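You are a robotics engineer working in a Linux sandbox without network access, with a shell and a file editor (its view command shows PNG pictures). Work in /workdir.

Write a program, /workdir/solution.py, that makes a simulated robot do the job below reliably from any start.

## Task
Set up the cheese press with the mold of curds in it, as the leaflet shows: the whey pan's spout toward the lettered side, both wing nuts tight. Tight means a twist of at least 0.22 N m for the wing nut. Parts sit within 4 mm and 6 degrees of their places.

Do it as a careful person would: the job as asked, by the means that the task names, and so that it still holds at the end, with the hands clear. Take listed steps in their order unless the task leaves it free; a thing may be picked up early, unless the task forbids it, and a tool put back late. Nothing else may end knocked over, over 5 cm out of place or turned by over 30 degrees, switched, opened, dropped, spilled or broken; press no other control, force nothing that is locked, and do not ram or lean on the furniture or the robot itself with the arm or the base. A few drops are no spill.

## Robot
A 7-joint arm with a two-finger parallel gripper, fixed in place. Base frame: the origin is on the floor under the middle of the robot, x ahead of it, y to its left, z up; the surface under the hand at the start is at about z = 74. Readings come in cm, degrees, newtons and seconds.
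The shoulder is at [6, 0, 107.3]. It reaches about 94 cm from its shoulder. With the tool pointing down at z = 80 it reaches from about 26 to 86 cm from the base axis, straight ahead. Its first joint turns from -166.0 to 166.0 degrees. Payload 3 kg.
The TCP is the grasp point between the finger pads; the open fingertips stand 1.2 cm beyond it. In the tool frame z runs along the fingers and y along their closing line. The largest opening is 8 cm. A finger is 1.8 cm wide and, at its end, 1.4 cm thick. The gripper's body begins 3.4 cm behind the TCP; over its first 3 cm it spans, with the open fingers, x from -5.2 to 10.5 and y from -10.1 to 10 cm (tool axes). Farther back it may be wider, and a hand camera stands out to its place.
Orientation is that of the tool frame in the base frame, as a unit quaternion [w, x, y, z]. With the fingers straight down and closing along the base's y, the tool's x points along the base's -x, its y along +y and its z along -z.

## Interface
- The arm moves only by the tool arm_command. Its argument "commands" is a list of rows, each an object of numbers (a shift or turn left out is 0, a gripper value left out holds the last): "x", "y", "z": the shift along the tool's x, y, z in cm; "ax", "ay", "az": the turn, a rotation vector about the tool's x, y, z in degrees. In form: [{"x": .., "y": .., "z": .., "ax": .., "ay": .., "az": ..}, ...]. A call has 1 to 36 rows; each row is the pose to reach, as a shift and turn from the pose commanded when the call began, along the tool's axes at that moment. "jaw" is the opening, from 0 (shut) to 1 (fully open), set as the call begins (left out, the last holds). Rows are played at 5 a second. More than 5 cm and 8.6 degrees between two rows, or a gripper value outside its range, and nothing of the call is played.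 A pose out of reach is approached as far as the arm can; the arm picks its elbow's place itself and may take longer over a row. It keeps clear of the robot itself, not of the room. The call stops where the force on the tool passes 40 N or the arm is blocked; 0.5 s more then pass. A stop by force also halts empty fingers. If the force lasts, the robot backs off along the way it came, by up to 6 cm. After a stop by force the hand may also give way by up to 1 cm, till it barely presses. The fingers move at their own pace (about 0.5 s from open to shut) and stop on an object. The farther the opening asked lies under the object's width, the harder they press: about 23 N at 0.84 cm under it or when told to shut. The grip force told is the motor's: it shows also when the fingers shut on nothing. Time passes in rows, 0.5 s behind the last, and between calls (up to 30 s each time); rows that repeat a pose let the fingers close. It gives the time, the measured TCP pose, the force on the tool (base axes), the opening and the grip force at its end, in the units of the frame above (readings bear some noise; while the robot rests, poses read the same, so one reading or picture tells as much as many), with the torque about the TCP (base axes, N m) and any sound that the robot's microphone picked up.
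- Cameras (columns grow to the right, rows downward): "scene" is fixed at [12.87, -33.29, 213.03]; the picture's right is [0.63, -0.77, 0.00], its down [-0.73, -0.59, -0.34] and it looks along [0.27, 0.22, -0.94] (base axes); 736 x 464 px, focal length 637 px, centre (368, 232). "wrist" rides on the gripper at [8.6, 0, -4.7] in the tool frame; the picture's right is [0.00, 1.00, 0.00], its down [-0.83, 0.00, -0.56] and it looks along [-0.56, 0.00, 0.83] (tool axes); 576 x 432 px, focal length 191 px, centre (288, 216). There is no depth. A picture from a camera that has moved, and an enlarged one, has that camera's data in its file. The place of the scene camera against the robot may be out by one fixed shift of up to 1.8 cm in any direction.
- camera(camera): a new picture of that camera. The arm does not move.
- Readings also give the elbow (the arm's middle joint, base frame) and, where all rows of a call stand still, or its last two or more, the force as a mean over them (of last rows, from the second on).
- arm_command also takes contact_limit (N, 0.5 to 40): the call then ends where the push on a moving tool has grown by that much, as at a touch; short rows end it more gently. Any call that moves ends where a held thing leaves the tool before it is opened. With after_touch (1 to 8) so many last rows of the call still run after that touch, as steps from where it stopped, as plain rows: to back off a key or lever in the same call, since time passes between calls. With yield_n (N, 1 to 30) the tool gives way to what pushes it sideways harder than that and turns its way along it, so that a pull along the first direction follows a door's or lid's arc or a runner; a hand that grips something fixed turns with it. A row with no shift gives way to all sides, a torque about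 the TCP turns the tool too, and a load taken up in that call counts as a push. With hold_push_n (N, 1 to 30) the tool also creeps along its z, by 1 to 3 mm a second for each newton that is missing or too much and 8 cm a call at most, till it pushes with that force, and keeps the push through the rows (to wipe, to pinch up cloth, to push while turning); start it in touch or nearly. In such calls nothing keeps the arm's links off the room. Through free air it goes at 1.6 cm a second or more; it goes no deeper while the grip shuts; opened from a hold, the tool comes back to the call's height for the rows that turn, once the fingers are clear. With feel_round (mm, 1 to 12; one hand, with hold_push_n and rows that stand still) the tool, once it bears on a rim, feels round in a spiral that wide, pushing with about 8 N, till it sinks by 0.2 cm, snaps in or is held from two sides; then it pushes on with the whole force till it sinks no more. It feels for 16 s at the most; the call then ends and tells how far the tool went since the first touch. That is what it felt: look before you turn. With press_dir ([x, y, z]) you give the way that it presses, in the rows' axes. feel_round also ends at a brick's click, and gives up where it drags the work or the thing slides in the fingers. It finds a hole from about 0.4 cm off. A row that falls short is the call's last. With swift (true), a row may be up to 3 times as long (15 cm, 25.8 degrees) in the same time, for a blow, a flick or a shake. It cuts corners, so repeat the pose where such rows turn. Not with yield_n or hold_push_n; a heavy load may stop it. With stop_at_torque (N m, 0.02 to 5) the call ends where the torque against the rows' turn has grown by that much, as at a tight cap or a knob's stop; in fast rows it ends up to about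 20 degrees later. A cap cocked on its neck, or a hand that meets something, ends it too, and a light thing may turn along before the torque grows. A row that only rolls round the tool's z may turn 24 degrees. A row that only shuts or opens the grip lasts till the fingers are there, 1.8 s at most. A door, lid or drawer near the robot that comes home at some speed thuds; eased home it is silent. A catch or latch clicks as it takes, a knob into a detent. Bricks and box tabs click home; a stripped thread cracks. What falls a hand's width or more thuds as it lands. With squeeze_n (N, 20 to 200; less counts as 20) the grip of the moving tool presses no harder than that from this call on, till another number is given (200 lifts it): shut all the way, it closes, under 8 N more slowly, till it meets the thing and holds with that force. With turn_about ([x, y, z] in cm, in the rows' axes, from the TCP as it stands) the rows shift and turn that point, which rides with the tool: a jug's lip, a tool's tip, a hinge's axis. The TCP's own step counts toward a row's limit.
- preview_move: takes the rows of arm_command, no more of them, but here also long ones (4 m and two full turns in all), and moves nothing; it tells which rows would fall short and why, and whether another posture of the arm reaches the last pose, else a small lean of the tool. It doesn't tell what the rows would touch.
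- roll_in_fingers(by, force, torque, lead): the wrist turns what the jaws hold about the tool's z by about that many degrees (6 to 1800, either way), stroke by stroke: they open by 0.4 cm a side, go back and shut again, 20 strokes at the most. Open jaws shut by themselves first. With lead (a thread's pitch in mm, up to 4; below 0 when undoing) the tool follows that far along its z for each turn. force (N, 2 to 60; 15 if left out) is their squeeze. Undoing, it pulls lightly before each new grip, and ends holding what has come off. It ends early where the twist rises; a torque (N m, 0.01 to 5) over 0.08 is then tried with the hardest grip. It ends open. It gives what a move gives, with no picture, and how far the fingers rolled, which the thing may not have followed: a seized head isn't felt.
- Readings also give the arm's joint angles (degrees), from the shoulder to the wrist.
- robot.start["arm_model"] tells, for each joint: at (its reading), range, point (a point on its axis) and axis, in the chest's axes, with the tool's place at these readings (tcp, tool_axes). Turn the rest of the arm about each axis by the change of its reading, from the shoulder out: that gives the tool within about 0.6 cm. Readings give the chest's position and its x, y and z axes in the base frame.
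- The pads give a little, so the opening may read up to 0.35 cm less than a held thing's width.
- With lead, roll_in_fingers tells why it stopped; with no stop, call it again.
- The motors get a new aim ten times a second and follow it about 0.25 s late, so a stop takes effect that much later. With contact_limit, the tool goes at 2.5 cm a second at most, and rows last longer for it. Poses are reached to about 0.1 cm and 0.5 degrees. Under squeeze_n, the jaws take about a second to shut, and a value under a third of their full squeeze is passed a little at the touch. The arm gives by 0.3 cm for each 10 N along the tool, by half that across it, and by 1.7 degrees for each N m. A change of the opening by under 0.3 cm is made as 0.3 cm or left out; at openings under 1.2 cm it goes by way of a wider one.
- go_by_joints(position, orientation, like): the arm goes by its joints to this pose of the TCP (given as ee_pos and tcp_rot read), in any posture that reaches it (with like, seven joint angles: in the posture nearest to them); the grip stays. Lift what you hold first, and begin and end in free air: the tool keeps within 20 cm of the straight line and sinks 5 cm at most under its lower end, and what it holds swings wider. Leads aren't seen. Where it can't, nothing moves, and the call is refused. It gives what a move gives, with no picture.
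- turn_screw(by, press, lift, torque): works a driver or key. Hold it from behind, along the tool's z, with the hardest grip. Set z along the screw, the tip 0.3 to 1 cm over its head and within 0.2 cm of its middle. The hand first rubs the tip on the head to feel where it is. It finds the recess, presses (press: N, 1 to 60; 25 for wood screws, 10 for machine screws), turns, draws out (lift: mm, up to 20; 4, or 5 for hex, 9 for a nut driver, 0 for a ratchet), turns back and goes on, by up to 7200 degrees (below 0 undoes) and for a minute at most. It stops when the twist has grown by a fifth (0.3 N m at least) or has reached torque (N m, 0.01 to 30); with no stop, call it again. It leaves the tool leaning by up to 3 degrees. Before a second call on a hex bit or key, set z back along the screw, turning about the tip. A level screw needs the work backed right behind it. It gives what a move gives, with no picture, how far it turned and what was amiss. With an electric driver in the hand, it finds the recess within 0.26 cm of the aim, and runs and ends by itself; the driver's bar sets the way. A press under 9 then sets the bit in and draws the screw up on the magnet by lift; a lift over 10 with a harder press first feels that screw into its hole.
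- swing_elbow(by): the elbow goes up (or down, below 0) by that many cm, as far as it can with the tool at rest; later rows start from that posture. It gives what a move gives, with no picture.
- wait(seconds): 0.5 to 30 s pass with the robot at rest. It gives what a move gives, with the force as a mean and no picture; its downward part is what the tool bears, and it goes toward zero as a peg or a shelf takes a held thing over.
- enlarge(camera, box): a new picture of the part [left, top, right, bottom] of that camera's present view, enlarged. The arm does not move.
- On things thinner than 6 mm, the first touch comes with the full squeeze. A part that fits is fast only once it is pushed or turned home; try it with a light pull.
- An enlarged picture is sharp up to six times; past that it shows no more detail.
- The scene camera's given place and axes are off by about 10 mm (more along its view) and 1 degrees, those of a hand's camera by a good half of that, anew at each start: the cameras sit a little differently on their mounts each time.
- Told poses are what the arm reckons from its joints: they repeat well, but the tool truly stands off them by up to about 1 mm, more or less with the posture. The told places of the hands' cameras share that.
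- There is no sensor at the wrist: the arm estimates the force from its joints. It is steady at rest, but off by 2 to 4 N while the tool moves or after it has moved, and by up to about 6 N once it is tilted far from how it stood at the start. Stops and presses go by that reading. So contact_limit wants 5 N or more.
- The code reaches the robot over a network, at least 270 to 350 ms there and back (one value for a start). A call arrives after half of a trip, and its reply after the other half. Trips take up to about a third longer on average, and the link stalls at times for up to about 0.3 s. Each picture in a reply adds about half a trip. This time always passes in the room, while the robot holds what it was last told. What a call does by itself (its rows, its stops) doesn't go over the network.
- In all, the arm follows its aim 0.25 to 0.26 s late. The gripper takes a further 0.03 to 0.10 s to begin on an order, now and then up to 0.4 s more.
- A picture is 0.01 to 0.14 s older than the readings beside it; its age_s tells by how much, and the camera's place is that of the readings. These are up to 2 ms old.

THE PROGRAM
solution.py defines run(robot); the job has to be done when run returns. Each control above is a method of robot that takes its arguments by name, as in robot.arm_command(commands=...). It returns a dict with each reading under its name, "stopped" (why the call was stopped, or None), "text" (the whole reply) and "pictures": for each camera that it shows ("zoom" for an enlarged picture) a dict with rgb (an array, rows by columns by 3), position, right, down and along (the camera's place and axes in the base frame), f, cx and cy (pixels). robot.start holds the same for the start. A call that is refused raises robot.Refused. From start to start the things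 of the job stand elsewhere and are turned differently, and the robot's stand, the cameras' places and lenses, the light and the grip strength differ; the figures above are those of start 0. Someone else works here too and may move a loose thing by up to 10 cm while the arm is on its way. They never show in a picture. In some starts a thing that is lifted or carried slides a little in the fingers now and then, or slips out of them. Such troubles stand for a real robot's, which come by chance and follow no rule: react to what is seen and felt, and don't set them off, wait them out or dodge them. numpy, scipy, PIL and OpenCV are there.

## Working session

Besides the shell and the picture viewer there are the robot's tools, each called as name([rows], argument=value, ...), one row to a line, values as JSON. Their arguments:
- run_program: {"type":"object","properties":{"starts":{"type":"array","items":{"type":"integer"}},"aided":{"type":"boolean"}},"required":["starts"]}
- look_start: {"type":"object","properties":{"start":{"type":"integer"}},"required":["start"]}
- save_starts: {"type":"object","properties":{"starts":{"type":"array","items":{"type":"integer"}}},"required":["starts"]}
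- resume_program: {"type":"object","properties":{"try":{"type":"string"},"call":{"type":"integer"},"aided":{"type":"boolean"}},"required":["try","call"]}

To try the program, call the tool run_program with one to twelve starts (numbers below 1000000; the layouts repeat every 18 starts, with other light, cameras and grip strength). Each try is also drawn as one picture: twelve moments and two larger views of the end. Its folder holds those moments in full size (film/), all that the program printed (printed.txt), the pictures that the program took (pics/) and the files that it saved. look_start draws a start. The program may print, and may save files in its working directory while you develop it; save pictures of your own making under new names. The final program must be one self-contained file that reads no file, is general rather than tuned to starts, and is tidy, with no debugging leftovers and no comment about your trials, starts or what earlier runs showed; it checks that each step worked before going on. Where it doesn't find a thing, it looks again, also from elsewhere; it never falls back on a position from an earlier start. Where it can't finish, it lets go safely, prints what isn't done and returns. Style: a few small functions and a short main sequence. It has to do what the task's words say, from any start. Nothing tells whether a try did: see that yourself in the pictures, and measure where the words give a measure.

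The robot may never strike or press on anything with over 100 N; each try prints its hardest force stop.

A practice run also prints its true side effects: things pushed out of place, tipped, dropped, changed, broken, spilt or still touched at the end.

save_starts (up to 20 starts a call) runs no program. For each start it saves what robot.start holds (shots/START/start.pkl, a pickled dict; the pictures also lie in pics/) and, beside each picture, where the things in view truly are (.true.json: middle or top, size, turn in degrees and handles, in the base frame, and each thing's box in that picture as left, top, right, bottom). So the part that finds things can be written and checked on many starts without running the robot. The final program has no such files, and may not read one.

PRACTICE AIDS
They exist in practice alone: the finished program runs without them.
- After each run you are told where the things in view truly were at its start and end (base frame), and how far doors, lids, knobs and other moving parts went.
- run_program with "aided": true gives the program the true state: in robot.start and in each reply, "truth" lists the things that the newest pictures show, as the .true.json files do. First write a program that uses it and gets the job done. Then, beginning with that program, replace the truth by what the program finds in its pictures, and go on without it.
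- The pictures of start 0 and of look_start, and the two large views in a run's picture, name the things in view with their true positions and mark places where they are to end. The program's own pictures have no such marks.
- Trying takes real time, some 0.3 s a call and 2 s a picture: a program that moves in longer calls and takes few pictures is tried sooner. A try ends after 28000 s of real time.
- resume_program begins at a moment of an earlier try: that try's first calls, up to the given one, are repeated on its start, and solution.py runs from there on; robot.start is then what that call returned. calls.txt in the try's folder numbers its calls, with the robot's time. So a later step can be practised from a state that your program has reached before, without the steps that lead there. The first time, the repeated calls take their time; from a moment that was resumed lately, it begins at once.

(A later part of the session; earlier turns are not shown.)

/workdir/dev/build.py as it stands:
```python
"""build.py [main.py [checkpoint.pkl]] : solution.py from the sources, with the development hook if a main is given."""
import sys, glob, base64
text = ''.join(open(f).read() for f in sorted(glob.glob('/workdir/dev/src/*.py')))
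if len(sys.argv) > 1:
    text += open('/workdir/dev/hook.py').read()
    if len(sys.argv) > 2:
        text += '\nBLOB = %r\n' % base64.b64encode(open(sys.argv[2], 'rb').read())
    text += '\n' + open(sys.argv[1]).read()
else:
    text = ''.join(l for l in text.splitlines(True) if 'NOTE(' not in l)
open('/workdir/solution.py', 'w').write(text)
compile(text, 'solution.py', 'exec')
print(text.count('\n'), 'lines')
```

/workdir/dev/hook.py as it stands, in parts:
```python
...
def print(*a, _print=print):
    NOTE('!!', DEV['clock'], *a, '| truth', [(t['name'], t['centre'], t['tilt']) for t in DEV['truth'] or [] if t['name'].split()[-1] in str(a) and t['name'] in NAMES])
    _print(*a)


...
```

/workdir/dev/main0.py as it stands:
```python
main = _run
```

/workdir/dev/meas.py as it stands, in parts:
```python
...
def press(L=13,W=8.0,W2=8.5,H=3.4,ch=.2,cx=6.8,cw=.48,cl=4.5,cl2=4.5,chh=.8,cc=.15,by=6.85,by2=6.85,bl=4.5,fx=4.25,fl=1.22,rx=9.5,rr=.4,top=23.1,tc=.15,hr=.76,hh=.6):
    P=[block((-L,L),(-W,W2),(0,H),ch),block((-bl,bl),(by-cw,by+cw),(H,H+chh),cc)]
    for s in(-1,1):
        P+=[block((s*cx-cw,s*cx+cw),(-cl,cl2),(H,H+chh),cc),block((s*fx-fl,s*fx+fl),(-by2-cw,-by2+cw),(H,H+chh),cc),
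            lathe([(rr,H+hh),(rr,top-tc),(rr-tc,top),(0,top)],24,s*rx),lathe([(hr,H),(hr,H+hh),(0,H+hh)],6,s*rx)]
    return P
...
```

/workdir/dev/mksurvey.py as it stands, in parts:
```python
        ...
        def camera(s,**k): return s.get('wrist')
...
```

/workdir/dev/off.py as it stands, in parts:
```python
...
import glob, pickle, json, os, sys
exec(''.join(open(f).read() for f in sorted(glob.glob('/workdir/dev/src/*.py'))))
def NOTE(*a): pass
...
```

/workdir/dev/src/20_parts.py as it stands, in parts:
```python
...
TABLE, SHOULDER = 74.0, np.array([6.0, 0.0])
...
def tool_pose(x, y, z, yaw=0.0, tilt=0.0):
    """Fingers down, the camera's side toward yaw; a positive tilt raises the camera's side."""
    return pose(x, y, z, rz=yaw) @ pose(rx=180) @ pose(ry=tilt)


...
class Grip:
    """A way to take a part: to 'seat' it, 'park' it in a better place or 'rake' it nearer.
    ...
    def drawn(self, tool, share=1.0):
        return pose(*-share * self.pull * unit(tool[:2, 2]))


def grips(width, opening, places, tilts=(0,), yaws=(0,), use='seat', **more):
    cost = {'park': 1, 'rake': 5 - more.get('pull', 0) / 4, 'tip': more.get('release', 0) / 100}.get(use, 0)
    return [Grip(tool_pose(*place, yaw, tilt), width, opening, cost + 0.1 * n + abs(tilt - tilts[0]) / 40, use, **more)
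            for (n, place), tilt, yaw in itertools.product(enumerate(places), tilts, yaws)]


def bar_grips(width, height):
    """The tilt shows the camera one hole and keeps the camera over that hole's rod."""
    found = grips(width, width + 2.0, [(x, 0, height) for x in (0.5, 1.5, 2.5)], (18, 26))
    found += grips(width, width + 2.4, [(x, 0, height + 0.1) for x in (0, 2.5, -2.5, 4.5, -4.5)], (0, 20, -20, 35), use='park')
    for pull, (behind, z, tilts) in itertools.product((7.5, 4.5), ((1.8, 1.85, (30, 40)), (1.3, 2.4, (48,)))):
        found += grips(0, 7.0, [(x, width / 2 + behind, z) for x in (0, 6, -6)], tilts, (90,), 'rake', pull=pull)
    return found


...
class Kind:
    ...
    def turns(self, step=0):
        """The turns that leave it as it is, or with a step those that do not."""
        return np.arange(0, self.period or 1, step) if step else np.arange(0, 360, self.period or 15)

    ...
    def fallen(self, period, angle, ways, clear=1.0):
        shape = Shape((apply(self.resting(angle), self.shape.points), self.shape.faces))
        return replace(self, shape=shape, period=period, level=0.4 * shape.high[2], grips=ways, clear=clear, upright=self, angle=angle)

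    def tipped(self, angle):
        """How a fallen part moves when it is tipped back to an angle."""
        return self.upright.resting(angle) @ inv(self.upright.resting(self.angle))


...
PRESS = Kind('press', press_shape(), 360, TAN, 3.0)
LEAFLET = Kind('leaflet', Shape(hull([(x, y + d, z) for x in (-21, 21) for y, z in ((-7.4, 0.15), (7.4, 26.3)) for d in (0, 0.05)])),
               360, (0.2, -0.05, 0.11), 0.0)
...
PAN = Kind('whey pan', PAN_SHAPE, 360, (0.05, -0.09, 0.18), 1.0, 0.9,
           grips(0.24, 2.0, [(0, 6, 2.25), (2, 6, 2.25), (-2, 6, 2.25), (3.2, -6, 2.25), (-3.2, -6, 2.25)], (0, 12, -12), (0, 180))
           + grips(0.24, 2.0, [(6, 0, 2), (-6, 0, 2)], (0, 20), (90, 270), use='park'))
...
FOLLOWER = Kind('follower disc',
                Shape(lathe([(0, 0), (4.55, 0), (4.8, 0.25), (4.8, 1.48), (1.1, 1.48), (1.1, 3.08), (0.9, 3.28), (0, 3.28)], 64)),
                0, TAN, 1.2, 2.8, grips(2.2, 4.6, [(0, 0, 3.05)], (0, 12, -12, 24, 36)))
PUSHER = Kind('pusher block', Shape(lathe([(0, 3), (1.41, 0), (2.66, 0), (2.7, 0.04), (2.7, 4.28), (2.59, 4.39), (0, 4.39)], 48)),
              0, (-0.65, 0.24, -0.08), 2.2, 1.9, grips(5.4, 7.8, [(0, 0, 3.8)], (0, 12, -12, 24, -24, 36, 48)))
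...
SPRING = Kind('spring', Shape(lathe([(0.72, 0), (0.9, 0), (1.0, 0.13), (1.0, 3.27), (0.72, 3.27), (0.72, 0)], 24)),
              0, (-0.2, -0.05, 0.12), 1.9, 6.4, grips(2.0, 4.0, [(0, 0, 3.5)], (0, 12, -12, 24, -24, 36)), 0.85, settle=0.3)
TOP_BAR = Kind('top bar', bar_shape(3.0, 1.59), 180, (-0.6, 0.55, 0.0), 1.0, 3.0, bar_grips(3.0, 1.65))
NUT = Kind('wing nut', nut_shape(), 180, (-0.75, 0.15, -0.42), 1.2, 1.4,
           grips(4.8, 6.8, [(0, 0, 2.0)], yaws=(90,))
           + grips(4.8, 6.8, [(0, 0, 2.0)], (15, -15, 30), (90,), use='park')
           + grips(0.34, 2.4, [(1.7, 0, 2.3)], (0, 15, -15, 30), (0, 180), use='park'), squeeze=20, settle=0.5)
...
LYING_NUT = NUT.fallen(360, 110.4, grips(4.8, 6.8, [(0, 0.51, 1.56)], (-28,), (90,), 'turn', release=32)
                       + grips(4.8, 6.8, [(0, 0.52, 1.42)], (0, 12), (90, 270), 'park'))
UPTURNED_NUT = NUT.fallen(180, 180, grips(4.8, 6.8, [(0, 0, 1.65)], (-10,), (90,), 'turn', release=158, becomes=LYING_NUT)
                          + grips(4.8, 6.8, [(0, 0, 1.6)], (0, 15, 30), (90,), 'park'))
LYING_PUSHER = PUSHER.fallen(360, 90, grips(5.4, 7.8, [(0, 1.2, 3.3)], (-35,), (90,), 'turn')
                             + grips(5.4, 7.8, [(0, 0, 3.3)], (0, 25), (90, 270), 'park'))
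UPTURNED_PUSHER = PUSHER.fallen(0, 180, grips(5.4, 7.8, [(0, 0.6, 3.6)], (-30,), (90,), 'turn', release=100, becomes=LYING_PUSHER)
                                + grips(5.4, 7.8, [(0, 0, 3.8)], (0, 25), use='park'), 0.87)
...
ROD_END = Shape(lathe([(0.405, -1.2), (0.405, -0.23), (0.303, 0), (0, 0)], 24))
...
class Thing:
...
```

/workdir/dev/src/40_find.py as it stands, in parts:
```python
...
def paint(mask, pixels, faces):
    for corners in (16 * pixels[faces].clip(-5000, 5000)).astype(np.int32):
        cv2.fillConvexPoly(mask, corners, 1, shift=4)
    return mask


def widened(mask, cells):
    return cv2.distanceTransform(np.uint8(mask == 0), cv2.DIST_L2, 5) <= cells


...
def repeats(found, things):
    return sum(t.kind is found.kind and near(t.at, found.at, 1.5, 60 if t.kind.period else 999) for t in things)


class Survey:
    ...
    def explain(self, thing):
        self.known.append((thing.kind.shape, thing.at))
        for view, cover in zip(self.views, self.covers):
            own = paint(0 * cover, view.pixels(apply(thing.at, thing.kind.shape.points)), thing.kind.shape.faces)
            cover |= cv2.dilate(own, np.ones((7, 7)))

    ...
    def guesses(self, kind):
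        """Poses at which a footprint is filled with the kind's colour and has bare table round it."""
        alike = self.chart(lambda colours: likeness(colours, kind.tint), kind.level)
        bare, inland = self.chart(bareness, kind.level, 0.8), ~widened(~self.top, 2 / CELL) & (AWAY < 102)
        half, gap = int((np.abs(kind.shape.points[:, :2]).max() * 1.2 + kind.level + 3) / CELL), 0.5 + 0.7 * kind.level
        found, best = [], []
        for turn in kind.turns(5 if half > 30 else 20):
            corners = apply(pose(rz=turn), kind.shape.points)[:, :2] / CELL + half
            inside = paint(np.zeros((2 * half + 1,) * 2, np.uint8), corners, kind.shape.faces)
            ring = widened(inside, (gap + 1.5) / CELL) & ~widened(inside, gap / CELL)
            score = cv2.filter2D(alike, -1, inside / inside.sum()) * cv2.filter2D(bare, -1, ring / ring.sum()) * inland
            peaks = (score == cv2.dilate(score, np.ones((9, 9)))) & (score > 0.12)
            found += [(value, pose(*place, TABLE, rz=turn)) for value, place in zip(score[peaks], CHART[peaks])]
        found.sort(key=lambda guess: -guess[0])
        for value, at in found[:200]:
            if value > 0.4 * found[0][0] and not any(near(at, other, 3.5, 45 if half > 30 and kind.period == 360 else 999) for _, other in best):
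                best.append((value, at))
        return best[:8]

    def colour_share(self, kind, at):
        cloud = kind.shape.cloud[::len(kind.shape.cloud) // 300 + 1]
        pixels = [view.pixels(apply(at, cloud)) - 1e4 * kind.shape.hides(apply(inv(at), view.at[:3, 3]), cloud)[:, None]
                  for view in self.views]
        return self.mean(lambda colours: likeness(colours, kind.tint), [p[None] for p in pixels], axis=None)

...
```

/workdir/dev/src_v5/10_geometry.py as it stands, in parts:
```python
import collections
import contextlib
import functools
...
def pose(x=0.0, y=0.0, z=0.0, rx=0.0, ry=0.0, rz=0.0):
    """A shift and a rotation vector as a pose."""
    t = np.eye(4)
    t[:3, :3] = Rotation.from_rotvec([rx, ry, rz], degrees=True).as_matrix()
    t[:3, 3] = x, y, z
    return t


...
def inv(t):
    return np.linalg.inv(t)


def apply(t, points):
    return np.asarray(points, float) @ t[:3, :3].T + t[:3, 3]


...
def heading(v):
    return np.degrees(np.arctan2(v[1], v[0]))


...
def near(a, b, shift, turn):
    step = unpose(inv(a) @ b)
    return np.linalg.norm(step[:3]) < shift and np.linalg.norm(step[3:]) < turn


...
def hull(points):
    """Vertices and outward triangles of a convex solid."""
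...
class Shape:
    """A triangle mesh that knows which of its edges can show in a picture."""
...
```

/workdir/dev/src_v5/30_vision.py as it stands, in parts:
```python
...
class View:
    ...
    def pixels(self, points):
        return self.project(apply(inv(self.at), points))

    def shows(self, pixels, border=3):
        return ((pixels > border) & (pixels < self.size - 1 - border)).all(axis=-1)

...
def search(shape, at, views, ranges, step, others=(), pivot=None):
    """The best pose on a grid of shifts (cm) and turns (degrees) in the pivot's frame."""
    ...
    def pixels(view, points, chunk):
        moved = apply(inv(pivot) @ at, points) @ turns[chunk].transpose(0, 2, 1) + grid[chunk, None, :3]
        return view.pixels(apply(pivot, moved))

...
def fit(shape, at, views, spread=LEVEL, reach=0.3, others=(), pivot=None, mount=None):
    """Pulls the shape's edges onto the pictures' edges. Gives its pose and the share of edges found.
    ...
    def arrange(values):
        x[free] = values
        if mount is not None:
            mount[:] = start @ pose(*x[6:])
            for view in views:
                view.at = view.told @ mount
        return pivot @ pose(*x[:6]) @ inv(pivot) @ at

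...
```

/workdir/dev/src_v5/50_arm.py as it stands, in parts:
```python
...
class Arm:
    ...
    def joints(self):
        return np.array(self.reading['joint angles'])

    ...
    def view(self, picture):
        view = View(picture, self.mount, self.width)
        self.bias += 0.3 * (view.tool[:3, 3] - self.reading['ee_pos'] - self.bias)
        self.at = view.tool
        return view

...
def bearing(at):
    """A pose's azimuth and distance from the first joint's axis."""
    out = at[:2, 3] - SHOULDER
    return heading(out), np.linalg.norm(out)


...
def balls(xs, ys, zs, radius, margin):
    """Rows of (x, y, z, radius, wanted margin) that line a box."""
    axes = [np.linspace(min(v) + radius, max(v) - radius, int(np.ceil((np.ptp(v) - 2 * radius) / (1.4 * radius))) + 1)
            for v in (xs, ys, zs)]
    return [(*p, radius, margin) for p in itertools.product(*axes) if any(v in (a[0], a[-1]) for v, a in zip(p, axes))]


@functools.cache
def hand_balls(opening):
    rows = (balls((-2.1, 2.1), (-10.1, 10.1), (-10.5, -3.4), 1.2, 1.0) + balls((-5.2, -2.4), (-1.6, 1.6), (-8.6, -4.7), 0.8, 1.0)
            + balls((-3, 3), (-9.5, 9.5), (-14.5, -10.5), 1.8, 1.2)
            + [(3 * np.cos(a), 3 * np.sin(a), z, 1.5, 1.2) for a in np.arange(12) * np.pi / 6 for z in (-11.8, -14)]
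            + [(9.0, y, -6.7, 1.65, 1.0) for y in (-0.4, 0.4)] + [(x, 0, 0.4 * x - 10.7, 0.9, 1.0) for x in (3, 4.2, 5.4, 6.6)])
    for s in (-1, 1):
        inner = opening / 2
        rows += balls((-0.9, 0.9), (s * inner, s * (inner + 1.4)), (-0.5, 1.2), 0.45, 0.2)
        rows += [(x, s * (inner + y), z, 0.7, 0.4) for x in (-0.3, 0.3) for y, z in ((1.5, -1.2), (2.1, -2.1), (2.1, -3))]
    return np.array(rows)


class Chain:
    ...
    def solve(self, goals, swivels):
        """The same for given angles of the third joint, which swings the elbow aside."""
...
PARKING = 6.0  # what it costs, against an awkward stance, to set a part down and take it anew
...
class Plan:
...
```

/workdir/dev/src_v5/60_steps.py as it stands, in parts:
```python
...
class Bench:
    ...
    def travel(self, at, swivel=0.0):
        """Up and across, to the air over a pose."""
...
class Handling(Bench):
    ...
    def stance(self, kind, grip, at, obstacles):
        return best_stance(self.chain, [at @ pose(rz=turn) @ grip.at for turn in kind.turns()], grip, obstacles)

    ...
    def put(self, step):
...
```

```bash
cd /workdir; cat > dev/wrap.py <<'E'
import ast, glob
before = ast.dump(ast.parse(''.join(open(f).read() for f in sorted(glob.glob('dev/src/*.py')))))
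def sub(f, *pairs):
    p = glob.glob(f'dev/src/{f}*')[0]; s = open(p).read()
    for a, b in pairs:
        assert s.count(a) == 1, (f, a, s.count(a))
        s = s.replace(a, b)
    open(p, 'w').write(s)
N = lambda n: '\n' + ' ' * n
sub('20',
 ("(0, 2.5, -2.5, 4.5, -4.5)], (0, 20, -20, 35)", "(0, 2.5, -2.5, 4.5, -4.5)]," + N(19) + "(0, 20, -20, 35)"),
 ("grips=ways, clear=clear, upright", "grips=ways, clear=clear," + N(23) + "upright"),
 ("Shape(hull([(x, y + d, z) for x in (-21, 21) for y, z in ((-7.4, 0.15), (7.4, 26.3)) for d", "Shape(hull([(x, y + d, z) for x in (-21, 21) for y, z in ((-7.4, 0.15), (7.4, 26.3))" + N(38) + "for d"),
 ("(-3.2, -6, 2.25)], (0, 12, -12)", "(-3.2, -6, 2.25)]," + N(17) + "(0, 12, -12)"),
 ("(1.1, 3.08), (0.9, 3.28), (0, 3.28)], 64)", "(1.1, 3.08), (0.9, 3.28)," + N(29) + "(0, 3.28)], 64)"),
 ("Kind('pusher block', Shape(", "Kind('pusher block'," + N(14) + "Shape("),
 ("0, (-0.2, -0.05, 0.12), 1.9, 6.4, grips(", "0, (-0.2, -0.05, 0.12), 1.9, 6.4," + N(14) + "grips("),
 ("UPTURNED_NUT = NUT.fallen(180, 180, grips(4.8, 6.8, [(0, 0, 1.65)], (-10,), (90,), 'turn', release=158, becomes=LYING_NUT)",
  "UPTURNED_NUT = NUT.fallen(180, 180," + N(26) + "grips(4.8, 6.8, [(0, 0, 1.65)], (-10,), (90,), 'turn', release=158, becomes=LYING_NUT)"),
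 ("UPTURNED_PUSHER = PUSHER.fallen(0, 180, grips(5.4, 7.8, [(0, 0.6, 3.6)], (-30,), (90,), 'turn', release=100, becomes=LYING_PUSHER)",
  "UPTURNED_PUSHER = PUSHER.fallen(0, 180, grips(5.4, 7.8, [(0, 0.6, 3.6)], (-30,), (90,), 'turn', release=100," + N(46) + "becomes=LYING_PUSHER)"),
)
after = ast.dump(ast.parse(''.join(open(f).read() for f in sorted(glob.glob('dev/src/*.py')))))
print(before == after)
E
python3 dev/wrap.py; awk 'length>120{print FILENAME": "FNR": "$0}' dev/src/*.py
```

```text
True
dev/src/30_vision.py: 62:         low, high = np.clip([pixels.min(axis=0) - margin - 6, pixels.max(axis=0) + margin + 6], 0, self.size - 1).astype(int)
dev/src/30_vision.py: 162:             matches.append((view, points, pixels + offsets[:, None] * normals, normals, strength * 60 / len(points), span))
dev/src/30_vision.py: 166:         now = arrange(least_squares(misfit, x[free], method='lm', x_scale=spread[free], max_nfev=5 * (free.sum() + 1)).x)
dev/src/30_vision.py: 175:         at = search(kind.shape, at, views, [2 * step, 2 * step, 0, 0, 0, min(turn, 20 * step)], max(step / 3, 0.1), others)
dev/src/40_find.py: 65:         self.covers = [paint(np.zeros(view.rgb.shape[:2], np.uint8), view.pixels(apply(view.tool, view.hand.points)), view.hand.faces)
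dev/src/40_find.py: 103:             if value > 0.4 * found[0][0] and not any(near(at, other, 3.5, 45 if half > 30 and kind.period == 360 else 999) for _, other in best):
dev/src/40_find.py: 125:                 for start in [(kind, at)] + [(other, at @ pose(rz=turn)) for other in fallen for turn in other.turns(45)]:
dev/src/40_find.py: 139:             shown, whole = (sum(len(view.edges(kind.shape, at, covers)[0]) for view in self.views) for covers in (others, ()))
dev/src/40_find.py: 140:             return quality * self.colour_share(kind, at) * shown / max(whole, 1) * (not repeats(Thing(kind, at), things)), at
dev/src/50_arm.py: 186:     rows = (balls((-2.1, 2.1), (-10.1, 10.1), (-10.5, -3.4), 1.2, 1.0) + balls((-5.2, -2.4), (-1.6, 1.6), (-8.6, -4.7), 0.8, 1.0)
dev/src/50_arm.py: 189:             + [(9.0, y, -6.7, 1.65, 1.0) for y in (-0.4, 0.4)] + [(x, 0, 0.4 * x - 10.7, 0.9, 1.0) for x in (3, 4.2, 5.4, 6.6)])
dev/src/50_arm.py: 193:         rows += [(x, s * (inner + y), z, 0.7, 0.4) for x in (-0.3, 0.3) for y, z in ((1.5, -1.2), (2.1, -2.1), (2.1, -3))]
dev/src/50_arm.py: 207:         forearm = [(0, 0, 5), (0, 4.5, 5), (0, 8.5, 5), (5, 9, 4), (10, 9, 4), (14, 8, 4.2), (18, 5, 5.5), (23, 1, 6), (30, 0, 6)]
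dev/src/50_arm.py: 232:             step = np.degrees(slopes @ np.linalg.solve(slopes.transpose(0, 2, 1) @ slopes + 0.5 * np.eye(6), error[..., None]))[..., 0]
dev/src/50_arm.py: 242:         joints[:, 0], joints[:, 2], joints[:, 6] = azimuth - swivels, swivels, azimuth - heading(goals[:, :2, 0].T) + 180
dev/src/50_arm.py: 285:     hand = np.min([hand_room(np.array([grip.drawn(at, share) @ at for at in tools]), grip.opening, obstacles) for share in (0, 1)], axis=0)
dev/src/50_arm.py: 296:     costs = (3 * np.maximum(1.6 - hand, 0) ** 2 + 3 * np.maximum(1.6 - room, 0) ** 2 + np.maximum(1 - margin / 25, 0) ** 2
dev/src/50_arm.py: 297:              + np.abs(swivels) / 80 + np.abs(joints[:, 6] + 20) / 400 + np.maximum(1 - (joints[:, 3] - 34) / 20, 0) ** 2)
dev/src/60_steps.py: 74:         for turn, tilt, height in (-90, 20, 34), (-90, 0, 31), (0, 0, 32), (0, 25, 34), (45, 0, 41), (90, 0, 31), (90, 20, 34), (170, 0, 32):
dev/src/60_steps.py: 183:         """Measures how the part sits in the fingers. A slide must fit clearly better, the more so if it is not downward."""
dev/src/60_steps.py: 226:             if grip.use == 'rake' and around.query(apply(grip.drawn(pick.at) @ thing.at, kind.shape.cloud))[0].min() < 1:
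dev/src/60_steps.py: 233:             best = min(best, Plan(cost + pick.cost + (put.cost if put else PARKING), thing, grip, pick, put), key=lambda p: p.cost)
dev/src/60_steps.py: 285:         path = [thing.at @ thing.kind.tipped(angle) @ grip.at for angle in np.linspace(thing.kind.angle, grip.release, 31)[1:]]
dev/src/60_steps.py: 318:         """Sets the held part down where it has room and is easy to take. One that has had a fall is then looked at anew."""
dev/src/60_steps.py: 328:             now, later = (self.stance(kind, grip, places[k], obstacles) for grip in (Grip(inv(self.hold), 0, self.opening), kind.grips[0]))
dev/src/60_steps.py: 406:         tip, quality = fit(ROD_END, search(ROD_END, tip, views, [0.4, 0.4, 0, 0, 0, 0], 0.1), views, [0.3, 0.3, 0.2, 0, 0, 0], 0.15)
```

```bash
cd /workdir; cat > dev/wrap2.py <<'E'
import glob
def sub(f, *pairs):
    p = glob.glob(f'dev/src/{f}*')[0]; s = open(p).read()
    for a, b in pairs:
        assert s.count(a) == 1, (f, a, s.count(a))
        s = s.replace(a, b)
    open(p, 'w').write(s)
N = lambda n: '\n' + ' ' * n
sub('10', ("import collections\n", '''"""Sets up the cheese press as its leaflet shows and tightens both wing nuts.

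The press and its parts are found by fitting their shapes to the pictures of the hand's camera. Each part is taken
with the grip that leaves the arm most room, seen again in the fingers, let down by touch and seen in its place.
A step that does not work out is repeated from what the camera then shows.
"""
import collections
'''))
sub('30',
 ("        low, high = np.clip([pixels.min(axis=0) - margin - 6, pixels.max(axis=0) + margin + 6], 0, self.size - 1).astype(int)",
  "        corners = pixels.min(axis=0) - margin - 6, pixels.max(axis=0) + margin + 6" + N(8) + "low, high = np.clip(corners, 0, self.size - 1).astype(int)"),
 ("            matches.append((view, points, pixels + offsets[:, None] * normals, normals, strength * 60 / len(points), span))",
  "            targets = pixels + offsets[:, None] * normals" + N(12) + "matches.append((view, points, targets, normals, strength * 60 / len(points), span))"),
 ("        now = arrange(least_squares(misfit, x[free], method='lm', x_scale=spread[free], max_nfev=5 * (free.sum() + 1)).x)",
  "        solved = least_squares(misfit, x[free], method='lm', x_scale=spread[free], max_nfev=5 * (free.sum() + 1))" + N(8) + "now = arrange(solved.x)"),
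 ("        at = search(kind.shape, at, views, [2 * step, 2 * step, 0, 0, 0, min(turn, 20 * step)], max(step / 3, 0.1), others)",
  "        ranges = [2 * step, 2 * step, 0, 0, 0, min(turn, 20 * step)]" + N(8) + "at = search(kind.shape, at, views, ranges, max(step / 3, 0.1), others)"),
)
sub('40',
 ("        self.covers = [paint(np.zeros(view.rgb.shape[:2], np.uint8), view.pixels(apply(view.tool, view.hand.points)), view.hand.faces)\n                       for view in views]",
  "        self.covers = [silhouette(view, view.hand, view.tool) for view in views]"),
 ("            own = paint(0 * cover, view.pixels(apply(thing.at, thing.kind.shape.points)), thing.kind.shape.faces)\n            cover |= cv2.dilate(own, np.ones((7, 7)))",
  "            cover |= cv2.dilate(silhouette(view, thing.kind.shape, thing.at), np.ones((7, 7)))"),
 ("def widened(", "def silhouette(view, shape, at):\n    return paint(np.zeros(view.rgb.shape[:2], np.uint8), view.pixels(apply(at, shape.points)), shape.faces)\n\n\ndef widened("),
 ("        for value, at in found[:200]:\n            if value > 0.4 * found[0][0] and not any(near(at, other, 3.5, 45 if half > 30 and kind.period == 360 else 999) for _, other in best):",
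  "        same_turn = 45 if half > 30 and kind.period == 360 else np.inf\n        for value, at in found[:200]:\n            if value > 0.4 * found[0][0] and not any(near(at, other, 3.5, same_turn) for _, other in best):"),
 ("60 if t.kind.period else 999)", "60 if t.kind.period else np.inf)"),
 ("                for start in [(kind, at)] + [(other, at @ pose(rz=turn)) for other in fallen for turn in other.turns(45)]:",
  "                lying = [(other, at @ pose(rz=turn)) for other in fallen for turn in other.turns(45)]" + N(16) + "for start in [(kind, at)] + lying:"),
 ("for view in self.views) for covers in (others, ()))", "for view in self.views)" + N(28) + "for covers in (others, ()))"),
 ("            return quality * self.colour_share(kind, at) * shown / max(whole, 1) * (not repeats(Thing(kind, at), things)), at",
  "            score = quality * self.colour_share(kind, at) * shown / max(whole, 1)" + N(12) + "return 0.0 if repeats(Thing(kind, at), things) else score, at"),
)
sub('50',
 ("def hand_balls(opening):\n", 'def hand_balls(opening):\n    """The hand, its camera and its fingers as balls."""\n'),
 ("1.2, 1.0) + balls((-5.2", "1.2, 1.0)" + N(12) + "+ balls((-5.2"),
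 ("for y in (-0.4, 0.4)] + [(x, 0", "for y in (-0.4, 0.4)]" + N(12) + "+ [(x, 0"),
 ("for x in (-0.3, 0.3) for y, z in", "for x in (-0.3, 0.3)" + N(17) + "for y, z in"),
 ("(10, 9, 4), (14, 8, 4.2), (18", "(10, 9, 4), (14, 8, 4.2)," + N(19) + "(18"),
 ("            step = np.degrees(slopes @ np.linalg.solve(slopes.transpose(0, 2, 1) @ slopes + 0.5 * np.eye(6), error[..., None]))[..., 0]",
  "            damped = slopes.transpose(0, 2, 1) @ slopes + 0.5 * np.eye(6)" + N(12) + "step = np.degrees(slopes @ np.linalg.solve(damped, error[..., None]))[..., 0]"),
 ("        joints[:, 0], joints[:, 2], joints[:, 6] = azimuth - swivels, swivels, azimuth - heading(goals[:, :2, 0].T) + 180",
  "        joints[:, 0], joints[:, 2] = azimuth - swivels, swivels" + N(8) + "joints[:, 6] = azimuth - heading(goals[:, :2, 0].T) + 180"),
 ("grip.opening, obstacles) for share in (0, 1)]", "grip.opening, obstacles)" + N(19) + "for share in (0, 1)]"),
 ("    costs = (3 * np.maximum(1.6 - hand, 0) ** 2 + 3 * np.maximum(1.6 - room, 0) ** 2 + np.maximum(1 - margin / 25, 0) ** 2\n             + np.abs(swivels) / 80 + np.abs(joints[:, 6] + 20) / 400 + np.maximum(1 - (joints[:, 3] - 34) / 20, 0) ** 2)",
  "    cramped = 3 * np.maximum(1.6 - hand, 0) ** 2 + 3 * np.maximum(1.6 - room, 0) ** 2\n    strained = np.maximum(1 - margin / 25, 0) ** 2 + np.maximum(1 - (joints[:, 3] - 34) / 20, 0) ** 2\n    costs = cramped + strained + np.abs(swivels) / 80 + np.abs(joints[:, 6] + 20) / 400"),
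)
sub('60',
 ("        for turn, tilt, height in (-90, 20, 34), (-90, 0, 31), (0, 0, 32), (0, 25, 34), (45, 0, 41), (90, 0, 31), (90, 20, 34), (170, 0, 32):\n            self.travel(tool_pose(*press.at[:2, 3], TABLE + height, bearing(press.at)[0] + 180 + turn, tilt))",
  "        for turn, lean, height in ((-90, 20, 34), (-90, 0, 31), (0, 0, 32), (0, 25, 34), (45, 0, 41), (90, 0, 31)," + N(35) + "(90, 20, 34), (170, 0, 32)):\n            self.travel(tool_pose(*press.at[:2, 3], TABLE + height, bearing(press.at)[0] + 180 + turn, lean))"),
 ("A slide must fit clearly better, the more so if it is not downward.", "A slide must fit clearly better, most of all a level one."),
 ("            if grip.use == 'rake' and around.query(apply(grip.drawn(pick.at) @ thing.at, kind.shape.cloud))[0].min() < 1:\n                continue\n",
  "            if grip.use == 'rake':\n                raked = apply(grip.drawn(pick.at) @ thing.at, kind.shape.cloud)\n                if around.query(raked)[0].min() < 1:\n                    continue\n"),
 ("            best = min(best, Plan(cost + pick.cost + (put.cost if put else PARKING), thing, grip, pick, put), key=lambda p: p.cost)",
  "            cost += pick.cost + (put.cost if put else PARKING)\n            if cost < best.cost:\n                best = Plan(cost, thing, grip, pick, put)"),
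 ("        path = [thing.at @ thing.kind.tipped(angle) @ grip.at for angle in np.linspace(thing.kind.angle, grip.release, 31)[1:]]",
  "        angles = np.linspace(thing.kind.angle, grip.release, 31)[1:]\n        path = [thing.at @ thing.kind.tipped(angle) @ grip.at for angle in angles]"),
 ("One that has had a fall is then looked at anew.", "One that had a fall is then sought anew."),
 ("            now, later = (self.stance(kind, grip, places[k], obstacles) for grip in (Grip(inv(self.hold), 0, self.opening), kind.grips[0]))",
  "            now = self.stance(kind, Grip(inv(self.hold), 0, self.opening), places[k], obstacles)\n            later = self.stance(kind, kind.grips[0], places[k], obstacles)"),
 ("        tip, quality = fit(ROD_END, search(ROD_END, tip, views, [0.4, 0.4, 0, 0, 0, 0], 0.1), views, [0.3, 0.3, 0.2, 0, 0, 0], 0.15)",
  "        tip = search(ROD_END, tip, views, [0.4, 0.4, 0, 0, 0, 0], 0.1)\n        tip, quality = fit(ROD_END, tip, views, [0.3, 0.3, 0.2, 0, 0, 0], 0.15)"),
)
E
python3 dev/wrap2.py; awk 'length>120{print FILENAME": "FNR": "$0}' dev/src/*.py; python3 dev/build.py dev/main0.py; diff -r dev/src dev/src_v5 | grep -c '^[<>]'; cat dev/rep.py; df -h /workdir | tail -1
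```

```text
1715 lines
124
"""rep.py run-prefix : short report of each try's log."""
import sys, glob, re
for d in sorted(glob.glob(f'/workdir/runs/{sys.argv[1]}*')):
    try: L = open(d + '/log.txt').read().split('\n')
    except FileNotFoundError: print(d, 'no log'); continue
    n = int(d.split('start')[1])
    print('==', d.split('/')[-1], 'layout', n % 18, 'real', [l.split()[-1] for l in L if 'checkpoint' in l][-1:])
    print('   seats', ' '.join(l.split()[-1] for l in L if l.startswith('seat')), '| twists', ' '.join('%s@%s' % tuple(l.split()[1:]) for l in L if l.startswith('twist') and float(l.split()[1]) > 0.17),
          '| strokes', sum(l.startswith('twist') for l in L), '| parks', sum(l.startswith('> park') for l in L), 'rakes', sum(l.startswith('> rake') for l in L),
          '| seeks', [l[7:].strip() for l in L if l.startswith('> seek')])
    for l in L:
        if l.startswith('!!') and 'both wing' not in l: print('  ', l.replace('; the commanded pose is now the measured one', '').replace('| truth []', '')[:190])
        if 'FIND' in l and ('LYING' in l or ('err' in l and 'leaflet' not in l and float(l.split()[-1]) > 1)): print('  ', l[:120])
        if re.search(r'crack|thud|REFUSED', l): print('   SOUND', l[:12], l[-90:])
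/dev/vda        252G   11G   71G  13% /
```

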